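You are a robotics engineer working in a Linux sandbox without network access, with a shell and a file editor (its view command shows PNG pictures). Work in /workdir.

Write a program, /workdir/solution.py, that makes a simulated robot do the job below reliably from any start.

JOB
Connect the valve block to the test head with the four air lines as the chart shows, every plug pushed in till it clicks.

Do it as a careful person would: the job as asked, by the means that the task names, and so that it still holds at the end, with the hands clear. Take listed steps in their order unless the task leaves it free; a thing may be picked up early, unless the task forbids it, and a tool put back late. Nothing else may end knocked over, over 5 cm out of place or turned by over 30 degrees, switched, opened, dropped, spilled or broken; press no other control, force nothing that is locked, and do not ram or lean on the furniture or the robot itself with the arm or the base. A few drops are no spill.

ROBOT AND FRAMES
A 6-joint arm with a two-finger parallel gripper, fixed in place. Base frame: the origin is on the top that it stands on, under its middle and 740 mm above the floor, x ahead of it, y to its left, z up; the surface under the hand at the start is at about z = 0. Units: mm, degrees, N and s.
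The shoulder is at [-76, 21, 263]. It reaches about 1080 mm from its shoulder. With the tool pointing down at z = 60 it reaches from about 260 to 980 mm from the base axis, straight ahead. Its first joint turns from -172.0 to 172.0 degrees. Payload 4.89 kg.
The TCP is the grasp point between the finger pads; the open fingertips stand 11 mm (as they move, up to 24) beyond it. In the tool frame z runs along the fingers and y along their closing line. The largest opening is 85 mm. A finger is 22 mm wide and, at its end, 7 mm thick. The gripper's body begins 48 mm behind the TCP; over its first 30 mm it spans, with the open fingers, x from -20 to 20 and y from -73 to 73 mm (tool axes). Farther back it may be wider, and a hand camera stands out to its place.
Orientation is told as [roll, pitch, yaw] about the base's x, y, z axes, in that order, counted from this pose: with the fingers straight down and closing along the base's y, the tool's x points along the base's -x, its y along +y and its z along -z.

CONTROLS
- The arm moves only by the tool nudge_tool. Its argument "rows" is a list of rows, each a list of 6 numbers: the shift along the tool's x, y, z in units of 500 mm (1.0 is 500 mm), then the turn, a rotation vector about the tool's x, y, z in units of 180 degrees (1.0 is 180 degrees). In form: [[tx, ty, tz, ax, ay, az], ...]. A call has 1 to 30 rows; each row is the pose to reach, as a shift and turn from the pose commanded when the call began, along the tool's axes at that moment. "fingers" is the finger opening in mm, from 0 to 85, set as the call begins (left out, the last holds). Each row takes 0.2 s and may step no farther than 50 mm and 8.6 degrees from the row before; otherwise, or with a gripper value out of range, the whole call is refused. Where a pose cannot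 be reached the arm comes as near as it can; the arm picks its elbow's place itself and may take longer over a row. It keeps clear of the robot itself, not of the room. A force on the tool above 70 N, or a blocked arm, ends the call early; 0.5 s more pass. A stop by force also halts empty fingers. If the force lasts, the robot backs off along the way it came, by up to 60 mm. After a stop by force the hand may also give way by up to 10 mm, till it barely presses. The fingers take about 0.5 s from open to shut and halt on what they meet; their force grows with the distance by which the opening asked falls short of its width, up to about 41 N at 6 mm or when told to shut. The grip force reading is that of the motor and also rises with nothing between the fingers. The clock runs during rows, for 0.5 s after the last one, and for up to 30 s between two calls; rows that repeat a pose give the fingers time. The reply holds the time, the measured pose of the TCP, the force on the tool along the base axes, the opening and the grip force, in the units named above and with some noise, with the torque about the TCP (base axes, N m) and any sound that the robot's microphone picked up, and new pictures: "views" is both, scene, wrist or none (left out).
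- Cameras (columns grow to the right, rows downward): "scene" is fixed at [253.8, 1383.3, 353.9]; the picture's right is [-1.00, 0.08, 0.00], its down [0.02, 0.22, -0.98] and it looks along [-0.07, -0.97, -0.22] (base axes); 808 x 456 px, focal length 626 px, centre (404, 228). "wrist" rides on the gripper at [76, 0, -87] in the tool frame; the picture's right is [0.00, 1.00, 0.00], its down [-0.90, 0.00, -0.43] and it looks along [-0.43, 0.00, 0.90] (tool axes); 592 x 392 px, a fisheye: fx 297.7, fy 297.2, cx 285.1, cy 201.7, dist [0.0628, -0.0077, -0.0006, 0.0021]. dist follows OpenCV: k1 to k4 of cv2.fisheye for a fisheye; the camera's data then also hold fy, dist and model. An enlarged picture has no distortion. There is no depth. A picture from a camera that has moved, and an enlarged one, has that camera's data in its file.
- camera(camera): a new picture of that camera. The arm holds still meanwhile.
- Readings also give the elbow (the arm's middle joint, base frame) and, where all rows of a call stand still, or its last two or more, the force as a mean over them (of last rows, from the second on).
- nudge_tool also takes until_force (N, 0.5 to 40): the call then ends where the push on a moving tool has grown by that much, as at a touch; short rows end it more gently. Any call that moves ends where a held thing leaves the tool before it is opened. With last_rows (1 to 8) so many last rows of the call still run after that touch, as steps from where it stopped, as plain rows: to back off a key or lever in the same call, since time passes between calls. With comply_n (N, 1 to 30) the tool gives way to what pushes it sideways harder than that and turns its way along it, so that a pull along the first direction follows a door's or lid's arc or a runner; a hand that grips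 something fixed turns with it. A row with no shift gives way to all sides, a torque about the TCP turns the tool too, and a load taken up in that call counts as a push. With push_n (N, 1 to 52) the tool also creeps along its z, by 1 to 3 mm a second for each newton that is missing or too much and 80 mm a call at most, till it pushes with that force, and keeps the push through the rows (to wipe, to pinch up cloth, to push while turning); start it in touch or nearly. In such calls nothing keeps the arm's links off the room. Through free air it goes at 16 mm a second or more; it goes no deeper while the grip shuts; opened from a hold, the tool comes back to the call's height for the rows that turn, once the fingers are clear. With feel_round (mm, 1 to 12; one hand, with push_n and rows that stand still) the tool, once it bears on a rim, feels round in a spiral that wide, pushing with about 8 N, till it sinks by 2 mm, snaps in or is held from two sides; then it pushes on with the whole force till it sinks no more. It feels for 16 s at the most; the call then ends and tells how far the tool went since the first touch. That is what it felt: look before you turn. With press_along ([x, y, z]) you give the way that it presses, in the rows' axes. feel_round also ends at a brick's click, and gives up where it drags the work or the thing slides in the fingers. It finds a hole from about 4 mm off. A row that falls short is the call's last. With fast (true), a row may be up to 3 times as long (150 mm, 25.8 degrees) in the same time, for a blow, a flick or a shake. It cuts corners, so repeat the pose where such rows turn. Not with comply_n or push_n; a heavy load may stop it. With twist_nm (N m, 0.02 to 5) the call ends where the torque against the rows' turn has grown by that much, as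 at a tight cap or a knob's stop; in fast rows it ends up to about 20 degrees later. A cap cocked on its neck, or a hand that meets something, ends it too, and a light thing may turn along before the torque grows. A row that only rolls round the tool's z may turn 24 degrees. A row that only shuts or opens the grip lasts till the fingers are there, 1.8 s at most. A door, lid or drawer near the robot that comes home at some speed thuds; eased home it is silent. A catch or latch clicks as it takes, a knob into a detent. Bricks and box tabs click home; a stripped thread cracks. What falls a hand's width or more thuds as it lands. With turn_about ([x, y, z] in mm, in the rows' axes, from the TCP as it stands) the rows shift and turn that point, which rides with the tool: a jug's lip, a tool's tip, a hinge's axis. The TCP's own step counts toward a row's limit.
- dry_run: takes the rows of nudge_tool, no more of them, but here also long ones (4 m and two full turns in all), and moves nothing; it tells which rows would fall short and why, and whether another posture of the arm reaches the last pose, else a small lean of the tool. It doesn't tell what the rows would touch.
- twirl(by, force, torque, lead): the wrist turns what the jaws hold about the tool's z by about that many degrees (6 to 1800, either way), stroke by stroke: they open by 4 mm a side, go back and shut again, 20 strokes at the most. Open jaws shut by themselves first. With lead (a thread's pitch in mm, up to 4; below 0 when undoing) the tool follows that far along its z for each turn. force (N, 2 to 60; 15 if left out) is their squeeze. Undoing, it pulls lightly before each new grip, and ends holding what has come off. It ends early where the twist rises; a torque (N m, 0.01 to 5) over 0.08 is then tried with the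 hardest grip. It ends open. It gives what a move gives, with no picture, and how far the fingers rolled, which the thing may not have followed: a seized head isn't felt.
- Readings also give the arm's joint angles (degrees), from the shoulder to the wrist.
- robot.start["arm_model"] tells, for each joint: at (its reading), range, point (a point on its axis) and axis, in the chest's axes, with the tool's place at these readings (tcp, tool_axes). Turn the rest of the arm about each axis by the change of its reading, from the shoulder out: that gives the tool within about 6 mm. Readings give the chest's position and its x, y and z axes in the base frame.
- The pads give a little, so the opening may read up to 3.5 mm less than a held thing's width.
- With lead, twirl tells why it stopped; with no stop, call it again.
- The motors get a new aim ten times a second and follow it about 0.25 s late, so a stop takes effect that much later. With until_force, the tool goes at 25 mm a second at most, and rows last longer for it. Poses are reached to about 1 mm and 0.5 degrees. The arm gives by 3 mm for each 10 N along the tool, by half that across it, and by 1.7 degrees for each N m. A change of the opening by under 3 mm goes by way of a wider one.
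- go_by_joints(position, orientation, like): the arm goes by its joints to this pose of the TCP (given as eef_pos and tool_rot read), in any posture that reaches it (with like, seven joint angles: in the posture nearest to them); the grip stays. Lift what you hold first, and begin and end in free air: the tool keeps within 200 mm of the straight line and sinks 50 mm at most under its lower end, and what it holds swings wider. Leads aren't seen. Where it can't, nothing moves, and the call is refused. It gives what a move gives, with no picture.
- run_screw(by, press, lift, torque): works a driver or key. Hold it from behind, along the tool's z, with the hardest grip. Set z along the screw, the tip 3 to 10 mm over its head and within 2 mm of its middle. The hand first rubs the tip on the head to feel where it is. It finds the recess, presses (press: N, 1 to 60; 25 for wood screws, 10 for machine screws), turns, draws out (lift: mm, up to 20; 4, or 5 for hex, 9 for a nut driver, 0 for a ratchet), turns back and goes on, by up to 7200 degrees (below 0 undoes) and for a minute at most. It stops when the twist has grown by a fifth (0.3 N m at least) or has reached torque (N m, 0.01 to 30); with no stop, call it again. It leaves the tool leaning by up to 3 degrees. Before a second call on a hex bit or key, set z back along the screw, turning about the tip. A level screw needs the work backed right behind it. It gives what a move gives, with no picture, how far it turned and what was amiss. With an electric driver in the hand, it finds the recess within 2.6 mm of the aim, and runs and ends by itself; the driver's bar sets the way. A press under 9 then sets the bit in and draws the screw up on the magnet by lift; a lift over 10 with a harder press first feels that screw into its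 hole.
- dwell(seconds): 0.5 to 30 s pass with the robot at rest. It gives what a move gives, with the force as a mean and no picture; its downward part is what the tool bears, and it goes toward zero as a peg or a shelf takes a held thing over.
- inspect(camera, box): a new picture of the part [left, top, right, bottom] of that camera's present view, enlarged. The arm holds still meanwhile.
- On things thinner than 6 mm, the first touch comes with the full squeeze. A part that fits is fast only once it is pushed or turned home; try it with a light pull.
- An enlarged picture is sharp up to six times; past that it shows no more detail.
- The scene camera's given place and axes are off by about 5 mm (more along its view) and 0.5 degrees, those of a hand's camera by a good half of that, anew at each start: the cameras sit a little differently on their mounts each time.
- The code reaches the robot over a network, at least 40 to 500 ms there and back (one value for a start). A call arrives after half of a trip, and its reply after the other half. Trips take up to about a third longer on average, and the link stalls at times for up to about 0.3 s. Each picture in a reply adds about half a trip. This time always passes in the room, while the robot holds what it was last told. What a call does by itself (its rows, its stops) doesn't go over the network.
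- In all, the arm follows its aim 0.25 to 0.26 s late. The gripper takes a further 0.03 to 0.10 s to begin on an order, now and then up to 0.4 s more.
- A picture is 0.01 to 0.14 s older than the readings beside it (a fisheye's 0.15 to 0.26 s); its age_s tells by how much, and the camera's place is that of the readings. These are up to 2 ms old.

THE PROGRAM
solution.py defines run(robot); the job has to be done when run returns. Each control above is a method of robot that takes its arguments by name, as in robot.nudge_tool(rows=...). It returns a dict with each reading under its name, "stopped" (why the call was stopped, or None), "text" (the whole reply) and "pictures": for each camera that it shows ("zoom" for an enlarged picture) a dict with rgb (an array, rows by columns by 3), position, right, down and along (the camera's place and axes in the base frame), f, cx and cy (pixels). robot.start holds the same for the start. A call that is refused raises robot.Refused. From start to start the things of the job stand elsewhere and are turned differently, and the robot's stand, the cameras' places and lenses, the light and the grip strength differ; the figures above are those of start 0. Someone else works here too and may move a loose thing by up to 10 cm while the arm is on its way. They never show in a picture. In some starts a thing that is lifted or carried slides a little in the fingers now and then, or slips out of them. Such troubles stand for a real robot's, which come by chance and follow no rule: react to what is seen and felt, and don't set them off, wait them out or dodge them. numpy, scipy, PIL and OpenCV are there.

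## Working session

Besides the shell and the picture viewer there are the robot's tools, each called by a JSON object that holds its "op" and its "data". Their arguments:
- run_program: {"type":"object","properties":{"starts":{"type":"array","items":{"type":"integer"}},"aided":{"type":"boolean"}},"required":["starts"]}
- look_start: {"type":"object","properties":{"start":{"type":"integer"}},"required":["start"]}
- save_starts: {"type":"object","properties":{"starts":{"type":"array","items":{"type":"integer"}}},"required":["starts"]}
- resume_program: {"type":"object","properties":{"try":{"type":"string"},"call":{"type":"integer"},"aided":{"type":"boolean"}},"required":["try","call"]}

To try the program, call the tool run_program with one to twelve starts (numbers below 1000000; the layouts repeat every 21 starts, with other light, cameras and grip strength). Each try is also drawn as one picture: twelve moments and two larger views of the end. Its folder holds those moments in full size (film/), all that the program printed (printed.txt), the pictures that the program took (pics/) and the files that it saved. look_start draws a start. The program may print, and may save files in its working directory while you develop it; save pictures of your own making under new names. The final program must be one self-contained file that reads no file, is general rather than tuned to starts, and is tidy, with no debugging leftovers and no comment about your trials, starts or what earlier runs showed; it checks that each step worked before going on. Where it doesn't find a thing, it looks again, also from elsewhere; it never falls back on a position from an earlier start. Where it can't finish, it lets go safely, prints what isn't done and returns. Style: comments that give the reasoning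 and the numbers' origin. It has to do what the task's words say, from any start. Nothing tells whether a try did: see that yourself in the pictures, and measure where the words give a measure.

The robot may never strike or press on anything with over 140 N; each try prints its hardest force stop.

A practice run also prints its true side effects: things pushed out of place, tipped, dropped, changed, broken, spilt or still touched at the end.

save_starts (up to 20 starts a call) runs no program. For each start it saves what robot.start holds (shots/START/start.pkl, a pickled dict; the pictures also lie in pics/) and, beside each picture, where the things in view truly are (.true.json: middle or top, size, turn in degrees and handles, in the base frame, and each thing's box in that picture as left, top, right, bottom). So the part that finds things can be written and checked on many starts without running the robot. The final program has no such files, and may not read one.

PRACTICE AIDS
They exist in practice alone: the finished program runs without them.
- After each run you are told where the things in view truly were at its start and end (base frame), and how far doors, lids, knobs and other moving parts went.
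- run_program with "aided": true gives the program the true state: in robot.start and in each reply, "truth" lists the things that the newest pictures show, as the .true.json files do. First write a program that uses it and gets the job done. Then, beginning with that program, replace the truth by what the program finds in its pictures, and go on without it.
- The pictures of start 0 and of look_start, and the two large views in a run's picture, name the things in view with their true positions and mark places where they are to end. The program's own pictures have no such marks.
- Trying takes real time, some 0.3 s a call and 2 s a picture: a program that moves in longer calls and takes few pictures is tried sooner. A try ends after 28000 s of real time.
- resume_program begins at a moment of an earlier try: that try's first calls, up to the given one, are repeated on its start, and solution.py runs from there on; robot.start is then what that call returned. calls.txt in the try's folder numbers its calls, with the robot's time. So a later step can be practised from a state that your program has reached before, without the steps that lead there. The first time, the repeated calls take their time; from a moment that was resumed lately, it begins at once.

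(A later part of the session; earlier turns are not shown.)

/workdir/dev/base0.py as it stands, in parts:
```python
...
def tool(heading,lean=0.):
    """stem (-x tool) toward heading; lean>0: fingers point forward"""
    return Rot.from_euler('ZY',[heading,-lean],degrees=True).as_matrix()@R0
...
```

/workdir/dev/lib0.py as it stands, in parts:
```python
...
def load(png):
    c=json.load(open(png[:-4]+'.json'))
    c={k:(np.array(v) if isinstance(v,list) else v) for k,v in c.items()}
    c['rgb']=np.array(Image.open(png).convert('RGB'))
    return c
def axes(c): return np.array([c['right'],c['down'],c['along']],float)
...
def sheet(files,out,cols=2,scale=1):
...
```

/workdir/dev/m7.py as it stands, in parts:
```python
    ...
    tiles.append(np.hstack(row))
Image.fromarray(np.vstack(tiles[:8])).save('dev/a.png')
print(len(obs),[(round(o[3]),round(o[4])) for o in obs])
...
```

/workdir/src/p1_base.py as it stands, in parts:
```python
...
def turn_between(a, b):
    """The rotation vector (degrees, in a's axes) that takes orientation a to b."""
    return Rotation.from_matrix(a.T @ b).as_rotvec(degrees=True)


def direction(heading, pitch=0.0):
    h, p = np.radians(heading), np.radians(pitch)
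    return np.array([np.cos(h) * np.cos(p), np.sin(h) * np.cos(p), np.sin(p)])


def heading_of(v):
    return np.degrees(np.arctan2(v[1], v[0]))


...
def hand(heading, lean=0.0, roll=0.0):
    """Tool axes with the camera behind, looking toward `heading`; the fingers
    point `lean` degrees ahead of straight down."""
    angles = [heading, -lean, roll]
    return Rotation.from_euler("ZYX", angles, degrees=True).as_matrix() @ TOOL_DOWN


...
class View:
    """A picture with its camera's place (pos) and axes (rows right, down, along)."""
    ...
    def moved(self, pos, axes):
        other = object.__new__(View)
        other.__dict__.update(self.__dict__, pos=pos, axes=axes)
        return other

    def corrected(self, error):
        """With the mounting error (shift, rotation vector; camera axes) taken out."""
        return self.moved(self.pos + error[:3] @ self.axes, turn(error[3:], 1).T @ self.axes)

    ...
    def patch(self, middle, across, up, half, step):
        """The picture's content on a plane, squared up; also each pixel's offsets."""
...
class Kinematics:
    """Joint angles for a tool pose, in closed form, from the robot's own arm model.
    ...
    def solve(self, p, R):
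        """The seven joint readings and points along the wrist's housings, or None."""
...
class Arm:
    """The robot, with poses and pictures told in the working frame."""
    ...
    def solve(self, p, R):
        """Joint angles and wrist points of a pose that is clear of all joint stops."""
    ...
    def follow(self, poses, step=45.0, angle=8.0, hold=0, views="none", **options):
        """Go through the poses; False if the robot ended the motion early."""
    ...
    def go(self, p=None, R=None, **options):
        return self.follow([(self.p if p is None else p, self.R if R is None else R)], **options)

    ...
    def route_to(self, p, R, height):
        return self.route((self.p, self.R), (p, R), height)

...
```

{"op": "run_program", "data": {"starts": [3,0]}}

```text
start 3: the program ran to its end; ended at 31 s after 17 calls; force stops 0; side effects: none; picture: runs/008_start3/film.png
truly, at the start (base frame, mm): blue air line middle [444.0, -397.0, 4.0]; blue air plug middle [676.0, -548.0, 7.0], turned -128.0 degrees; blue air plug middle [215.0, -242.0, 7.0], turned -117.0 degrees; yellow air line middle [370.0, -245.0, 4.0]; yellow air plug middle [565.0, -441.0, 7.0], turned -127.0 degrees; yellow air plug middle [174.0, -49.0, 7.0], turned 43.0 degrees; green air line middle [283.0, -422.0, 4.0]; green air plug middle [488.0, -608.0, 7.0], turned 39.0 degrees; green air plug middle [80.0, -235.0, 7.0], turned 44.0 degrees; red air line middle [376.0, -356.0, 5.0]; red air plug middle [566.0, -556.0, 7.0], turned 44.0 degrees; red air plug middle [196.0, -145.0, 7.0], turned -142.0 degrees
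truly, at the end (base frame, mm): blue air line middle [444.0, -397.0, 4.0]; blue air plug middle [676.0, -548.0, 7.0], turned -128.0 degrees; blue air plug middle [215.0, -242.0, 7.0], turned -117.0 degrees; yellow air line middle [370.0, -245.0, 4.0]; yellow air plug middle [565.0, -441.0, 7.0], turned -127.0 degrees; yellow air plug middle [174.0, -49.0, 7.0], turned 43.0 degrees; green air line middle [283.0, -422.0, 4.0]; green air plug middle [488.0, -608.0, 7.0], turned 39.0 degrees; green air plug middle [80.0, -235.0, 7.0], turned 44.0 degrees; red air line middle [376.0, -356.0, 5.0]; red air plug middle [566.0, -556.0, 7.0], turned 44.0 degrees; red air plug middle [196.0, -145.0, 7.0], turned -142.0 degrees
BENCH [395.3, -559.2, 0.0] 134.9 40.58 [1.53, -1.41, 4.78, -0.23, 0.05, 0.14] robot [633.0, -157.0, 263.0] 16.0
[ 149.87180775 -151.67991176  200.        ] [6.92023455e+01 1.00000000e-01 6.36110936e-15]
[150, -230, 30] {'stopped': None, 'text': "would fall short: row 2 (row 2: the arm would meet the robot's body; short by 100.0 mm and 0.0 degrees; no clear posture reaches the last pose from here; it does with the tool turned by [11.0, 11.0, 0.0] degrees about the base axes)"} ['stopped', 'text', 'would fall short', 'pictures']
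[170, -230, 30] {'stopped': None, 'text': "would fall short: row 2 (row 2: the arm would meet the robot's body; short by 90.0 mm and 0.0 degrees; no clear posture reaches the last pose from here; it does with the tool turned by [-11.0, 11.0, 0.0] degrees about the base axes)"} ['stopped', 'text', 'would fall short', 'pictures']
[200, -200, 30] {'stopped': None, 'text': "would fall short: row 2 (row 2: the arm would meet the robot's body; short by 103.0 mm and 0.0 degrees; another posture of the arm reaches the last pose)"} ['stopped', 'text', 'would fall short', 'pictures']
[260, 0, 30] {'stopped': None, 'text': "would fall short: row 1, 2 (row 1: the arm would meet the robot's body; short by 52.0 mm and 16.0 degrees; another posture of the arm reaches the last pose)"} ['stopped', 'text', 'would fall short', 'pictures']
[230, 0, 30] {'stopped': None, 'text': "would fall short: row 1, 2 (row 1: the arm would meet the robot's body; short by 89.0 mm and 26.0 degrees; no clear posture reaches the last pose from here; it does with the tool turned by [0.0, 30.0, 0.0] degrees about the base axes)"} ['stopped', 'text', 'would fall short', 'pictures']

start 0: the program ran to its end; ended at 25 s after 10 calls; force stops 0; side effects: none; picture: runs/008_start0/film.png
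truly, at the start (base frame, mm): blue air line middle [126.0, 400.0, 5.0]; blue air plug middle [255.0, 645.0, 7.0], turned -26.0 degrees; blue air plug middle [-25.0, 169.0, 7.0], turned 141.0 degrees; yellow air line middle [90.0, 532.0, 4.0]; yellow air plug middle [292.0, 720.0, 7.0], turned -39.0 degrees; yellow air plug middle [-113.0, 344.0, 7.0], turned 131.0 degrees; green air line middle [178.0, 479.0, 9.0]; green air plug middle [337.0, 705.0, 8.0], turned -33.0 degrees; green air plug middle [-9.0, 277.0, 7.0], turned 134.0 degrees; red air line middle [186.0, 495.0, 5.0]; red air plug middle [432.0, 621.0, 7.0], turned 114.0 degrees; red air plug middle [-47.0, 347.0, 7.0], turned -53.0 degrees
truly, at the end (base frame, mm): blue air line middle [126.0, 400.0, 5.0]; blue air plug middle [255.0, 645.0, 7.0], turned -26.0 degrees; blue air plug middle [-25.0, 169.0, 7.0], turned 141.0 degrees; yellow air line middle [90.0, 532.0, 4.0]; yellow air plug middle [292.0, 720.0, 7.0], turned -39.0 degrees; yellow air plug middle [-113.0, 344.0, 7.0], turned 131.0 degrees; green air line middle [178.0, 479.0, 9.0]; green air plug middle [337.0, 705.0, 8.0], turned -33.0 degrees; green air plug middle [-9.0, 277.0, 7.0], turned 134.0 degrees; red air line middle [186.0, 495.0, 5.0]; red air plug middle [432.0, 621.0, 7.0], turned 114.0 degrees; red air plug middle [-47.0, 347.0, 7.0], turned -53.0 degrees
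BENCH [275.9, 466.7, 0.0] -134.96 40.42 [-1.41, -0.75, -4.63, -0.58, 0.35, 0.06] robot [483.0, 177.0, 263.0] 15.9
None [-37.32680649 -29.87720936   1.10920383]
None [-212.60975811  141.60912523   -0.8       ]
```

```bash
cd /workdir; ls runs/008_start0 runs/008_start0/pics | head -40 | tr '\n' ' '; cat > dev/common.py <<'E'
import sys, pickle, glob, json, importlib.util
import numpy as np, cv2
from PIL import Image
from lib0 import sheet
src=''.join(open(f).read() for f in sorted(glob.glob('/workdir/src/p[0-9]*.py')))
open('/workdir/dev/sol.py','w').write(src)
from sol import *
def mk(d):
    v=object.__new__(View); v.__dict__.update(d); return v
def pic(png):
    c=json.load(open(png[:-4]+'.json')); c['rgb']=np.array(Image.open(png).convert('RGB')); return c
E
cat > dev/m8.py <<'E'
from common import *
d=pickle.load(open('runs/008_start3/hand.pkl','rb')); v=mk(d['view']); p=d['p']; R=d['R']
e=pickle.load(open('runs/008_start3/survey.pkl','rb'))
v=v.corrected(-e['err'])
im,a,b=v.patch(p-60*R[:,2],R[:,1],-R[:,2],(100,100),.3); im=np.clip(im*1.5,0,255).astype(np.uint8).copy()
for k in range(-100,100,20):
    cv2.line(im,(int((k+100)/.3),0),(int((k+100)/.3),700),(255,0,255),1); cv2.putText(im,str(k),(int((k+100)/.3),12),0,.4,(0,0,255))
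    cv2.line(im,(0,int((k+100)/.3)),(700,int((k+100)/.3)),(255,0,255),1); cv2.putText(im,str(k-60),(0,int((k+100)/.3)),0,.4,(0,0,255))
ims=[im]
v=View(pic('shots/3/pics/000_scene.png'))
w=mk(e['views'][2]); w=w.moved(e['origin']+e['axes']@w.pos,w.axes@e['axes'].T)
for vv in (v,w):
  im,a,b=vv.patch(np.array([0,0,88.]),X,Y,(333,333),1); im=np.clip(im*1.5,0,255).astype(np.uint8).copy()
  for k in range(-300,333,100):
    cv2.line(im,(k+333,0),(k+333,700),(255,0,255),1); cv2.putText(im,str(k),(k+333,12),0,.4,(0,0,255))
    cv2.line(im,(0,333-k),(700,333-k),(255,0,255),1); cv2.putText(im,str(k),(0,333-k),0,.4,(0,0,255))
  ims.append(im)
sheet(ims,'dev/a.png',3,.9)
E
python3 dev/m8.py
```

```text
runs/008_start0: calls.txt film film.png pics printed.txt solution.py survey.pkl  runs/008_start0/pics: 000_scene.json 000_scene.png 000_wrist.json 000_wrist.png 001_zoom.json 001_zoom.png 002_wrist.json 002_wrist.png 003_zoom.json 003_zoom.png 005_wrist.json 005_wrist.png 006_wrist.json 006_wrist.png 008_wrist.json 008_wrist.png 009_wrist.json 009_wrist.png 011_wrist.json 011_wrist.png 012_wrist.json 012_wrist.png 014_wrist.json 014_wrist.png 
```

View /workdir/dev/a.png

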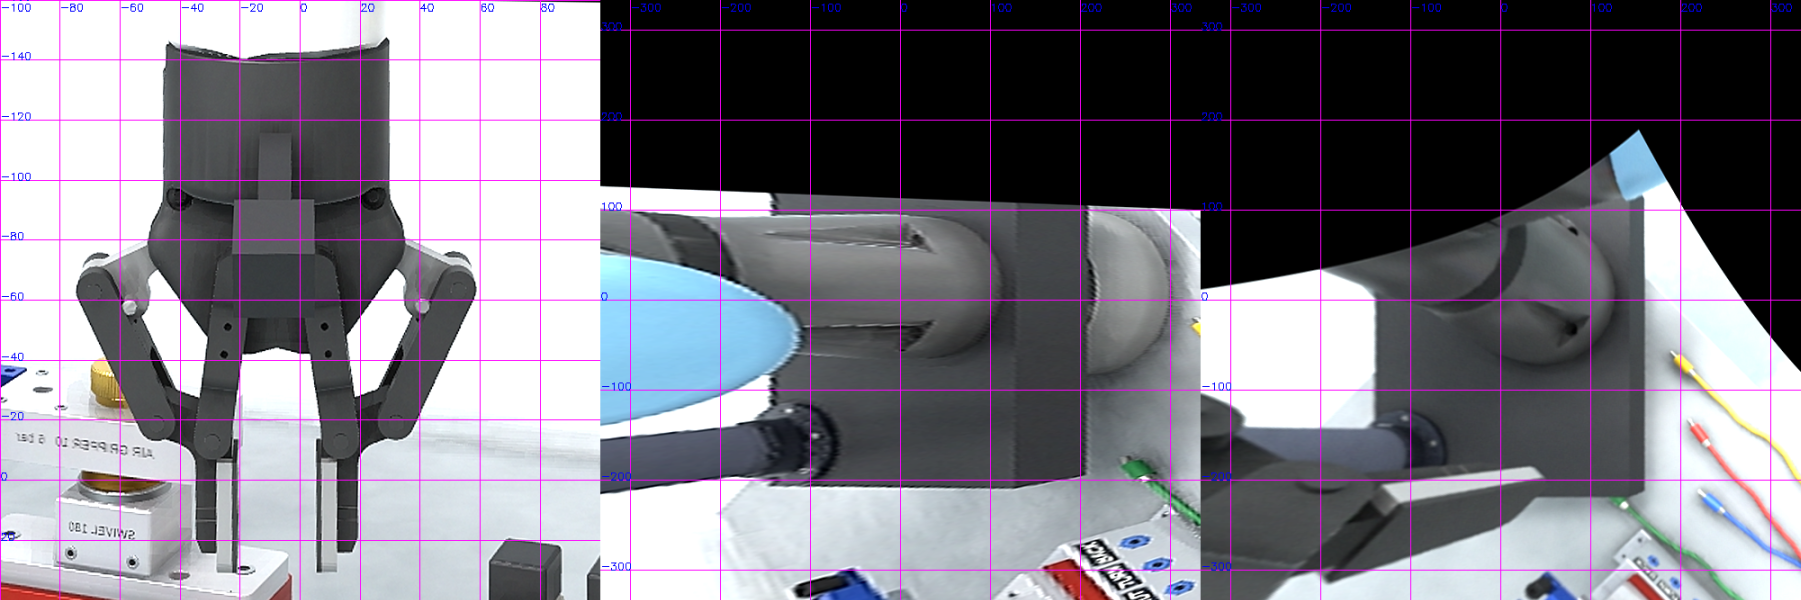

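```bash
cd /workdir; cat src/p1_base.py src/p2_bench.py > solution.py; cat >> solution.py <<'E'
import time,pickle
def run(robot):
    arm=Arm(robot); rng=np.random.default_rng(int(abs(arm.p[0])*10)); out=[]
    S=arm.kinematics.shoulder*(1,1,0)
    for az0 in (heading_of(arm.p-S),):
      arm.follow(arm.route_to(S+500*direction(az0)+250*Z,hand(az0),0))
      for k in range(220):
        az=az0+rng.uniform(-30,30); z=rng.choice([27,27,60,100,200,320]); rel=rng.uniform(-150,130); lean=rng.choice([0,10,22,-30,-30,30,45 if z>90 else 0])
        R=hand(az+rel,lean)
        poses=[(S+500*direction(az)+max(z,150)*Z,hand(az+rel/2,lean/2))]+[(S+(520-r*14)*direction(az)+z*Z,R) for r in range(29)]
        try: r=robot.dry_run(rows=[[*((p-arm.p)@arm.R/500),*(turn_between(arm.R,R)/180)] for p,R in poses])
        except robot.Refused as e: continue
        out.append((poses,r['text']))
    pickle.dump(dict(out=out,start={k:v for k,v in robot.start.items() if k!='pictures'}),open('dry.pkl','wb'))
    print(out[0][1][:300])
    arm.go(S+100*direction(az0)+250*Z); print(arm.reply['text'][-420:], list(arm.reply))
E
```

```text
(no output)
```

{"op": "run_program", "data": {"starts": [3,0,1,14]}}

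```text
start 3: the program ran to its end; ended at 55 s after 222 calls; force stops 0; side effects: none; picture: runs/009_start3/film.png
truly, at the start (base frame, mm): blue air line middle [444.0, -397.0, 4.0]; blue air plug middle [676.0, -548.0, 7.0], turned -128.0 degrees; blue air plug middle [215.0, -242.0, 7.0], turned -117.0 degrees; yellow air line middle [370.0, -245.0, 4.0]; yellow air plug middle [565.0, -441.0, 7.0], turned -127.0 degrees; yellow air plug middle [174.0, -49.0, 7.0], turned 43.0 degrees; green air line middle [283.0, -422.0, 4.0]; green air plug middle [488.0, -608.0, 7.0], turned 39.0 degrees; green air plug middle [80.0, -235.0, 7.0], turned 44.0 degrees; red air line middle [376.0, -356.0, 5.0]; red air plug middle [566.0, -556.0, 7.0], turned 44.0 degrees; red air plug middle [196.0, -145.0, 7.0], turned -142.0 degrees
truly, at the end (base frame, mm): blue air line middle [444.0, -397.0, 4.0]; blue air plug middle [676.0, -548.0, 7.0], turned -128.0 degrees; blue air plug middle [215.0, -242.0, 7.0], turned -117.0 degrees; yellow air line middle [370.0, -245.0, 4.0]; yellow air plug middle [565.0, -441.0, 7.0], turned -127.0 degrees; yellow air plug middle [174.0, -49.0, 7.0], turned 43.0 degrees; green air line middle [283.0, -422.0, 4.0]; green air plug middle [488.0, -608.0, 7.0], turned 39.0 degrees; green air plug middle [80.0, -235.0, 7.0], turned 44.0 degrees; red air line middle [376.0, -356.0, 5.0]; red air plug middle [566.0, -556.0, 7.0], turned 44.0 degrees; red air plug middle [196.0, -145.0, 7.0], turned -142.0 degrees
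would fall short: row 1, 2, 3, 4, 5, 6, 7, 8, 9, 10, 11, 12, 13, 14, 15, 16, 17, 18, 19, 20, 21, 22, 23, 24, 25, 26, 27, 28, 29, 30 (row 1: the arm would meet the robot's body; short by 132.0 mm and 15.0 degrees; no clear posture reaches the last pose from here)
, 0.0]
finger_gap: 85.3
grasp_force: 0.1
joint angles: [-110.1, -3.4, 0.0, 123.5, 120.0, 89.8, -18.3]
elbow: [78.0, 20.4, 687.3]
out of reach, approached as far as the arm can: row 2 (row 2: the arm would meet the robot's body; short by 23.0 mm and 0.0 degrees)
joints allow a turn about the tool's z of: [190.0, -150.0]
chest position: [-0.0, -0.1, 262.9]
chest axes: [[1.0, 0.0, 0.0], [0.0, 1.0, 0.0], [0.0, 0.0, 1.0]] ['stopped', 'text', 't', 'eef_pos', 'tool_rot', 'ft_force', 'torque', 'finger_gap', 'grasp_force', 'joint angles', 'elbow', 'out of reach, approached as far as the arm can', "joints allow a turn about the tool's z of", 'chest position', 'chest axes', 'pictures']

start 0: the program ran to its end; ended at 94 s after 222 calls; force stops 0; side effects: none; picture: runs/009_start0/film.png
truly, at the start (base frame, mm): blue air line middle [126.0, 400.0, 5.0]; blue air plug middle [255.0, 645.0, 7.0], turned -26.0 degrees; blue air plug middle [-25.0, 169.0, 7.0], turned 141.0 degrees; yellow air line middle [90.0, 532.0, 4.0]; yellow air plug middle [292.0, 720.0, 7.0], turned -39.0 degrees; yellow air plug middle [-113.0, 344.0, 7.0], turned 131.0 degrees; green air line middle [178.0, 479.0, 9.0]; green air plug middle [337.0, 705.0, 8.0], turned -33.0 degrees; green air plug middle [-9.0, 277.0, 7.0], turned 134.0 degrees; red air line middle [186.0, 495.0, 5.0]; red air plug middle [432.0, 621.0, 7.0], turned 114.0 degrees; red air plug middle [-47.0, 347.0, 7.0], turned -53.0 degrees
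truly, at the end (base frame, mm): blue air line middle [126.0, 400.0, 5.0]; blue air plug middle [255.0, 645.0, 7.0], turned -26.0 degrees; blue air plug middle [-25.0, 169.0, 7.0], turned 141.0 degrees; yellow air line middle [90.0, 532.0, 4.0]; yellow air plug middle [292.0, 720.0, 7.0], turned -39.0 degrees; yellow air plug middle [-113.0, 344.0, 7.0], turned 131.0 degrees; green air line middle [178.0, 479.0, 9.0]; green air plug middle [337.0, 705.0, 8.0], turned -33.0 degrees; green air plug middle [-9.0, 277.0, 7.0], turned 134.0 degrees; red air line middle [186.0, 495.0, 5.0]; red air plug middle [432.0, 621.0, 7.0], turned 114.0 degrees; red air plug middle [-47.0, 347.0, 7.0], turned -53.0 degrees
would fall short: row 20, 21, 22, 23, 24, 25, 26, 27, 28, 29, 30 (row 20: the arm would meet the robot's body; short by 15.0 mm and 0.0 degrees; no clear posture reaches the last pose from here)
0.02]
finger_gap: 85.2
grasp_force: 0.1
joint angles: [72.2, -17.9, 0.0, 134.4, 116.8, 89.9, -22.7]
elbow: [13.9, -122.0, 669.2]
out of reach, approached as far as the arm can: row 4 (row 4: the arm would meet the robot's body; short by 28.0 mm and 0.0 degrees)
joints allow a turn about the tool's z of: [190.0, -150.0]
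chest position: [-0.0, -0.1, 263.0]
chest axes: [[1.0, 0.0, 0.0], [0.0, 1.0, 0.0], [0.0, 0.0, 1.0]] ['stopped', 'text', 't', 'eef_pos', 'tool_rot', 'ft_force', 'torque', 'finger_gap', 'grasp_force', 'joint angles', 'elbow', 'out of reach, approached as far as the arm can', "joints allow a turn about the tool's z of", 'chest position', 'chest axes', 'pictures']

start 1: the program ran to its end; ended at 18 s after 222 calls; force stops 0; side effects: none; picture: runs/009_start1/film.png
truly, at the start (base frame, mm): blue air line middle [349.0, 241.0, 5.0]; blue air plug middle [624.0, 216.0, 7.0], turned 83.0 degrees; blue air plug middle [73.0, 251.0, 7.0], turned -93.0 degrees; yellow air line middle [473.0, 289.0, 4.0]; yellow air plug middle [749.0, 308.0, 7.0], turned -38.0 degrees; yellow air plug middle [196.0, 288.0, 7.0], turned -84.0 degrees; green air line middle [501.0, 209.0, 4.0]; green air plug middle [777.0, 228.0, 7.0], turned 91.0 degrees; green air plug middle [225.0, 192.0, 7.0], turned 90.0 degrees; red air line middle [322.0, 250.0, 4.0]; red air plug middle [597.0, 242.0, 7.0], turned -89.0 degrees; red air plug middle [50.0, 210.0, 7.0], turned -75.0 degrees
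truly, at the end (base frame, mm): blue air line middle [349.0, 241.0, 5.0]; blue air plug middle [624.0, 216.0, 7.0], turned 83.0 degrees; blue air plug middle [73.0, 251.0, 7.0], turned -93.0 degrees; yellow air line middle [473.0, 289.0, 4.0]; yellow air plug middle [749.0, 308.0, 7.0], turned -38.0 degrees; yellow air plug middle [196.0, 288.0, 7.0], turned -84.0 degrees; green air line middle [501.0, 209.0, 4.0]; green air plug middle [777.0, 228.0, 7.0], turned 91.0 degrees; green air plug middle [225.0, 192.0, 7.0], turned 90.0 degrees; red air line middle [322.0, 250.0, 4.0]; red air plug middle [597.0, 242.0, 7.0], turned -89.0 degrees; red air plug middle [50.0, 210.0, 7.0], turned -75.0 degrees
would fall short: row 29, 30 (row 29: the arm would meet the robot's body; short by 13.0 mm and 0.0 degrees; no clear posture reaches the last pose from here; it does with the tool turned by [-8.0, 12.0, 5.0] degrees about the base axes)
01]
finger_gap: 85.2
grasp_force: 0.1
joint angles: [-13.5, -57.3, 0.0, 147.6, 90.4, 89.9, -45.3]
elbow: [-289.2, 90.2, 493.6]
out of reach, approached as far as the arm can: row 8 (row 8: the arm would meet the robot's body; short by 45.0 mm and 0.0 degrees)
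joints allow a turn about the tool's z of: [30.0, 0.0]
chest position: [0.0, -0.1, 263.0]
chest axes: [[1.0, -0.0001, 0.0], [0.0001, 1.0, 0.0], [0.0, 0.0, 1.0]] ['stopped', 'text', 't', 'eef_pos', 'tool_rot', 'ft_force', 'torque', 'finger_gap', 'grasp_force', 'joint angles', 'elbow', 'out of reach, approached as far as the arm can', "joints allow a turn about the tool's z of", 'chest position', 'chest axes', 'pictures']

start 14: the program ran to its end; ended at 72 s after 222 calls; force stops 0; side effects: none; picture: runs/009_start14/film.png
truly, at the start (base frame, mm): blue air line middle [315.0, -526.0, 4.0]; blue air plug middle [270.0, -799.0, 7.0], turned 173.0 degrees; blue air plug middle [395.0, -263.0, 7.0], turned 155.0 degrees; yellow air line middle [494.0, -396.0, 4.0]; yellow air plug middle [495.0, -672.0, 7.0], turned -172.0 degrees; yellow air plug middle [494.0, -119.0, 7.0], turned -2.0 degrees; green air line middle [370.0, -526.0, 5.0]; green air plug middle [388.0, -802.0, 7.0], turned -179.0 degrees; green air plug middle [314.0, -258.0, 8.0], turned 36.0 degrees; red air line middle [439.0, -491.0, 4.0]; red air plug middle [448.0, -767.0, 7.0], turned -1.0 degrees; red air plug middle [430.0, -214.0, 7.0], turned -177.0 degrees
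truly, at the end (base frame, mm): blue air line middle [315.0, -526.0, 4.0]; blue air plug middle [270.0, -799.0, 7.0], turned 173.0 degrees; blue air plug middle [395.0, -263.0, 7.0], turned 155.0 degrees; yellow air line middle [494.0, -396.0, 4.0]; yellow air plug middle [495.0, -672.0, 7.0], turned -172.0 degrees; yellow air plug middle [494.0, -119.0, 7.0], turned -2.0 degrees; green air line middle [370.0, -526.0, 5.0]; green air plug middle [388.0, -802.0, 7.0], turned -179.0 degrees; green air plug middle [314.0, -258.0, 8.0], turned 36.0 degrees; red air line middle [439.0, -491.0, 4.0]; red air plug middle [448.0, -767.0, 7.0], turned -1.0 degrees; red air plug middle [430.0, -214.0, 7.0], turned -177.0 degrees
would fall short: row 13, 14, 15, 16, 17, 18, 19, 20, 21, 22, 23, 24, 25, 26, 27, 28, 29, 30 (row 13: the arm would meet the robot's body; short by 4.0 mm and 0.0 degrees; no clear posture reaches the last pose from here)
.02]
finger_gap: 85.1
grasp_force: 0.1
joint angles: [-74.3, -57.0, 0.0, 147.4, 90.6, 90.0, -44.7]
elbow: [-29.3, 346.3, 493.2]
out of reach, approached as far as the arm can: row 8 (row 8: the arm would meet the robot's body; short by 46.0 mm and 0.0 degrees)
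joints allow a turn about the tool's z of: [90.0, 0.0]
chest position: [0.0, 0.0, 263.0]
chest axes: [[1.0, -0.0001, 0.0], [0.0001, 1.0, 0.0], [0.0, 0.0, 1.0]] ['stopped', 'text', 't', 'eef_pos', 'tool_rot', 'ft_force', 'torque', 'finger_gap', 'grasp_force', 'joint angles', 'elbow', 'out of reach, approached as far as the arm can', "joints allow a turn about the tool's z of", 'chest position', 'chest axes', 'pictures']
```

```bash
cd /workdir; cat > dev/m9.py <<'E'
from common import *
import re
rows=[]
for s in (3,0,1,14):
    d=pickle.load(open(f'runs/009_start{s}/dry.pkl','rb')); K=Kinematics(d['start'])
    for poses,text in d['out']:
        m=re.search(r'row ([\d, ]+)\(row (\d+): ([^;]*);',text)
        bad=[int(a) for a in re.findall(r'\d+',m.group(1))] if m else []
        first=bad[0] if bad else 31
        if first<=2: continue
        for k in range(2,min(first,30)+1):
            p,R=poses[k-1]; f=K.solve(p,R)
            if f is None: continue
            rows.append((s,k==first,m.group(3) if m else '',p,R,f[0],k==first-1))
pickle.dump(rows,open('dev/dry_rows.pkl','wb'))
import collections
print(collections.Counter(r[2] for r in rows if r[1]))
# scatter: q1 against q2 and q4
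im=np.full((900,1400,3),255,np.uint8)
for r in sorted(rows,key=lambda r:r[1]):
    q=r[5]; c=(255,0,0) if r[1] and 'body' in r[2] else (0,0,255) if r[1] else (170,170,170)
    cv2.circle(im,(int(q[0]*2.5+400),int(250-q[1]*3)),2,c,-1)
    cv2.circle(im,(int(r[3][0]+800),int(600-r[3][1]*.5)) ,2,c,-1) if r[3][2]<70 else 0
    cv2.circle(im,(int(q[4]*2+100),int(880-(q[3]-90)*4)),2,c,-1)
for a in range(-150,151,30): cv2.putText(im,str(a),(int(a*2.5+400),12),0,.4,(0,0,0))
for a in range(-60,61,20): cv2.putText(im,str(a),(0,250-a*3),0,.4,(0,0,0))
for a in range(90,171,20): cv2.putText(im,str(a),(60,880-(a-90)*4),0,.4,(0,0,0))
for a in range(40,240,30): cv2.putText(im,str(a),(a*2+100,895),0,.4,(0,0,0))
Image.fromarray(im).save('dev/a.png')
E
python3 dev/m9.py
```

```text
Counter({"the arm would meet the robot's body": 713, 'joint 6 at its end (1 is at the shoulder)': 8})
```

View /workdir/dev/a.png

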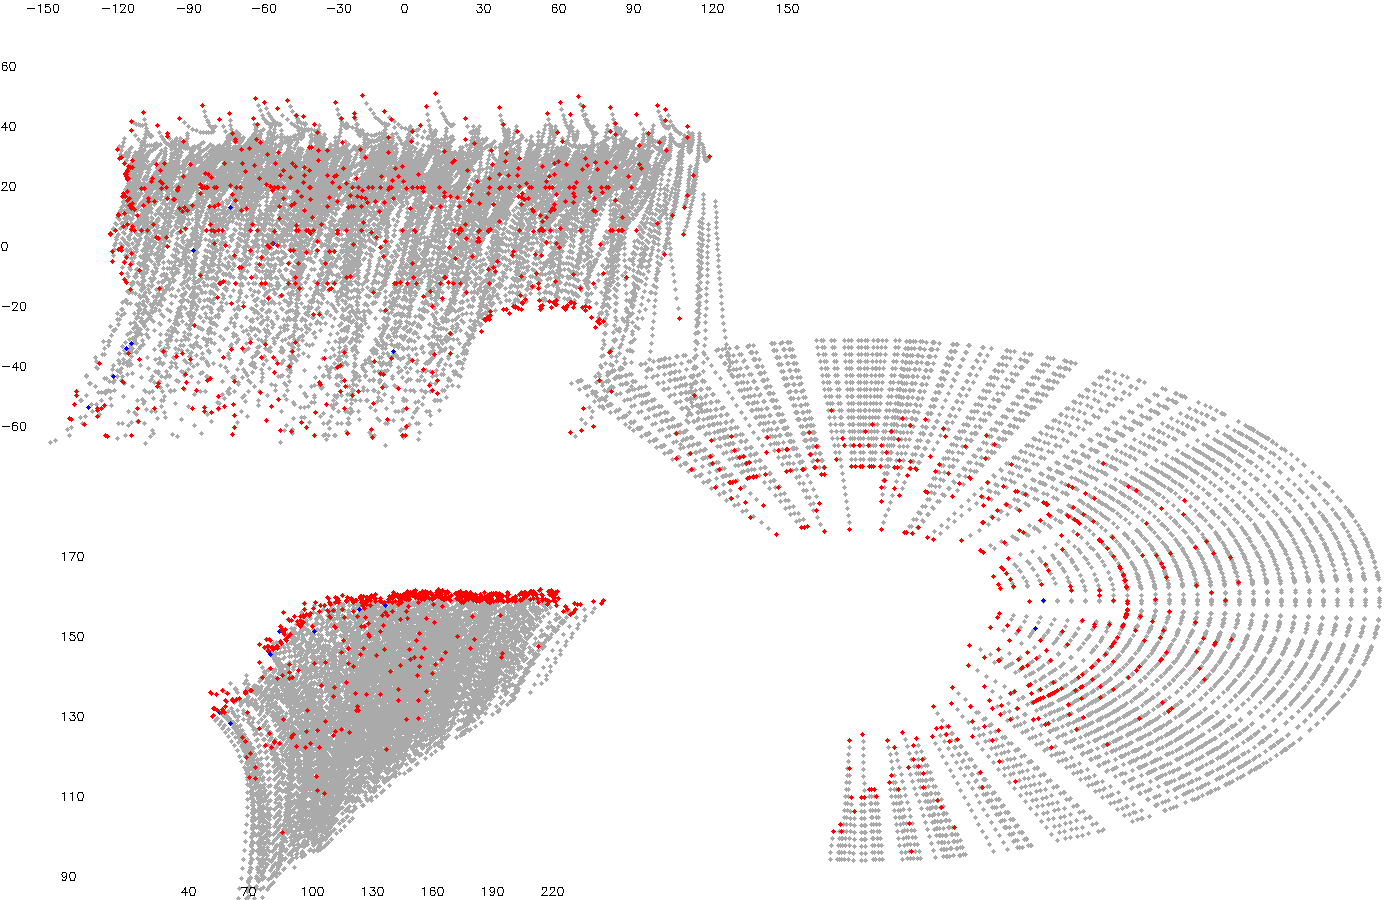

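```bash
cd /workdir; head -14 runs/006_start3/calls.txt | tr '\n' ';'; cat dev/base0.py > solution.py; cat >> solution.py <<'E'
def run(robot):
    a=Arm(robot)
    O=np.array([395.5,-558.8,0]); h=-135.
    D=lambda h:np.array([np.cos(np.radians(h)),np.sin(np.radians(h)),0])
    v=D(h); u=D(h-90); Z=np.array([0,0,1.]); A=np.array([u,v,Z])
    B=lambda x,y,z:O+u*x+v*y+Z*z
    tip=tool(h,22).T@(34*v-21.2*Z)
    for du,dz,dp,dy in ((0,1.5,0,0),(0,2.5,0,0),(0,3.5,0,0),(0,-1.5,0,0),(0,-2.5,0,0),(0,-3.5,0,0),(1.5,0,0,0),(-2.5,0,0,0),(0,0,6,0),(0,0,-5,0),(0,0,0,6),(0,0,12,0)):
        R=tool(h+dy,22+dp); p=B(80+du,-4,40.5+dz)-R@tip
        a.go(p,R,hold=1); a.go(p,R,hold=1)
        t0=A@(a.p+a.R@tip-O)
        a.go(a.p+v*12,step=2,until_force=7,hold=2)
        print((du,dz,dp,dy),np.round(t0-[80,0,40.5],1),np.round(A@(a.p+a.R@tip-O)-[80,0,40.5],1),np.round(A@a.r.get('mean force',a.r['ft_force']),1),bool(a.r['stopped']),a.r.get('heard'))
        a.go(p,R,step=5)
E
```

```text
1 3.3 s nudge_tool;2 5.0 s nudge_tool;3 6.4 s nudge_tool;4 8.2 s nudge_tool;5 8.6 s inspect;6 8.9 s inspect;7 10.5 s nudge_tool;8 10.9 s inspect;9 15.5 s nudge_tool;10 17.0 s nudge_tool;11 17.2 s inspect;12 17.6 s inspect;13 19.0 s nudge_tool;14 20.4 s nudge_tool;
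```

{"op": "resume_program", "data": {"try": "006_start3", "call": 9}}

```text
start 3: the program ran to its end; ended at 80 s after 48 calls; force stops 0; side effects: al green line a is still touched; picture: runs/010_start3/film.png
truly, at the start (base frame, mm): blue air line middle [444.0, -397.0, 4.0]; blue air plug middle [676.0, -548.0, 7.0], turned -128.0 degrees; blue air plug middle [215.0, -242.0, 7.0], turned -117.0 degrees; yellow air line middle [370.0, -245.0, 4.0]; yellow air plug middle [565.0, -441.0, 7.0], turned -127.0 degrees; yellow air plug middle [174.0, -49.0, 7.0], turned 43.0 degrees; green air line middle [283.0, -422.0, 4.0]; green air plug middle [488.0, -608.0, 7.0], turned 39.0 degrees; green air plug middle [80.0, -235.0, 7.0], turned 44.0 degrees; red air line middle [376.0, -356.0, 5.0]; red air plug middle [566.0, -556.0, 7.0], turned 44.0 degrees; red air plug middle [196.0, -145.0, 7.0], turned -142.0 degrees
truly, at the end (base frame, mm): blue air line middle [445.0, -395.0, 4.0]; blue air plug middle [676.0, -548.0, 7.0], turned -125.0 degrees; blue air plug middle [215.0, -240.0, 7.0], turned 55.0 degrees; yellow air line middle [370.0, -245.0, 4.0]; yellow air plug middle [565.0, -441.0, 7.0], turned -127.0 degrees; yellow air plug middle [174.0, -49.0, 7.0], turned 43.0 degrees; green air line middle [253.0, -309.0, 9.0]; green air plug middle [358.0, -484.0, 35.0], turned -142.0 degrees; green air plug middle [4.0, -215.0, 7.0], turned 73.0 degrees; red air line middle [377.0, -354.0, 5.0]; red air plug middle [566.0, -556.0, 7.0], turned 45.0 degrees; red air plug middle [196.0, -145.0, 7.0], turned -142.0 degrees; air line chart middle [418.0, -867.0, 133.0], turned 162.0 degrees
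(0, 1.5, 0, 0) [ 0.3 -4.4  1.3] [0.  6.6 0.5] [-2.  -5.6 -2.6] False None
(0, 2.5, 0, 0) [-0.9 -4.1  2.5] [-0.   5.9  1.7] [ 0.1 -6.7 -2. ] True None
(0, 3.5, 0, 0) [ 0.2 -4.6  4.6] [0.1 0.4 2.7] [-0.1 -0.6 -0.5] True None
(0, -1.5, 0, 0) [-0.  -4.1 -1.2] [ 0.4 -0.5 -2.1] [-0.3 -1.3 -0.9] True None
(0, -2.5, 0, 0) [ 0.1 -4.5 -2.3] [ 0.2 -0.4 -3. ] [-0.2 -0.6 -0.2] True None
(0, -3.5, 0, 0) [-0.3 -3.9 -3.5] [ 0.2 -0.3 -2.8] [-0.4 -1.6 -0.8] True None
(1.5, 0, 0, 0) [ 1.1 -3.3 -0.3] [ 1.4 -0.3 -0.1] [ 0.5 -1.1  0.8] True None
(-2.5, 0, 0, 0) [-2.  -4.  -0.3] [-2.7 -0.4 -0.5] [ 0.6 -1.8 -0.4] True None
(0, 0, 6, 0) [-0.2 -3.8 -0.4] [0.1 0.5 0.9] [ 0.7 -0.7  0.1] True None
(0, 0, -5, 0) [-0.2 -3.6 -0.2] [-0.4  1.4  0.5] [ 0.1 -0.   1.8] True None
(0, 0, 0, 6) [ 0.3 -4.5 -0.6] [-0.1  5.7 -0.3] [-1.7 -6.1  1. ] True None
(0, 0, 12, 0) [-0.2 -3.9  0.1] [-0.3  2.9  0.1] [0.4 0.4 0.6] True None
```

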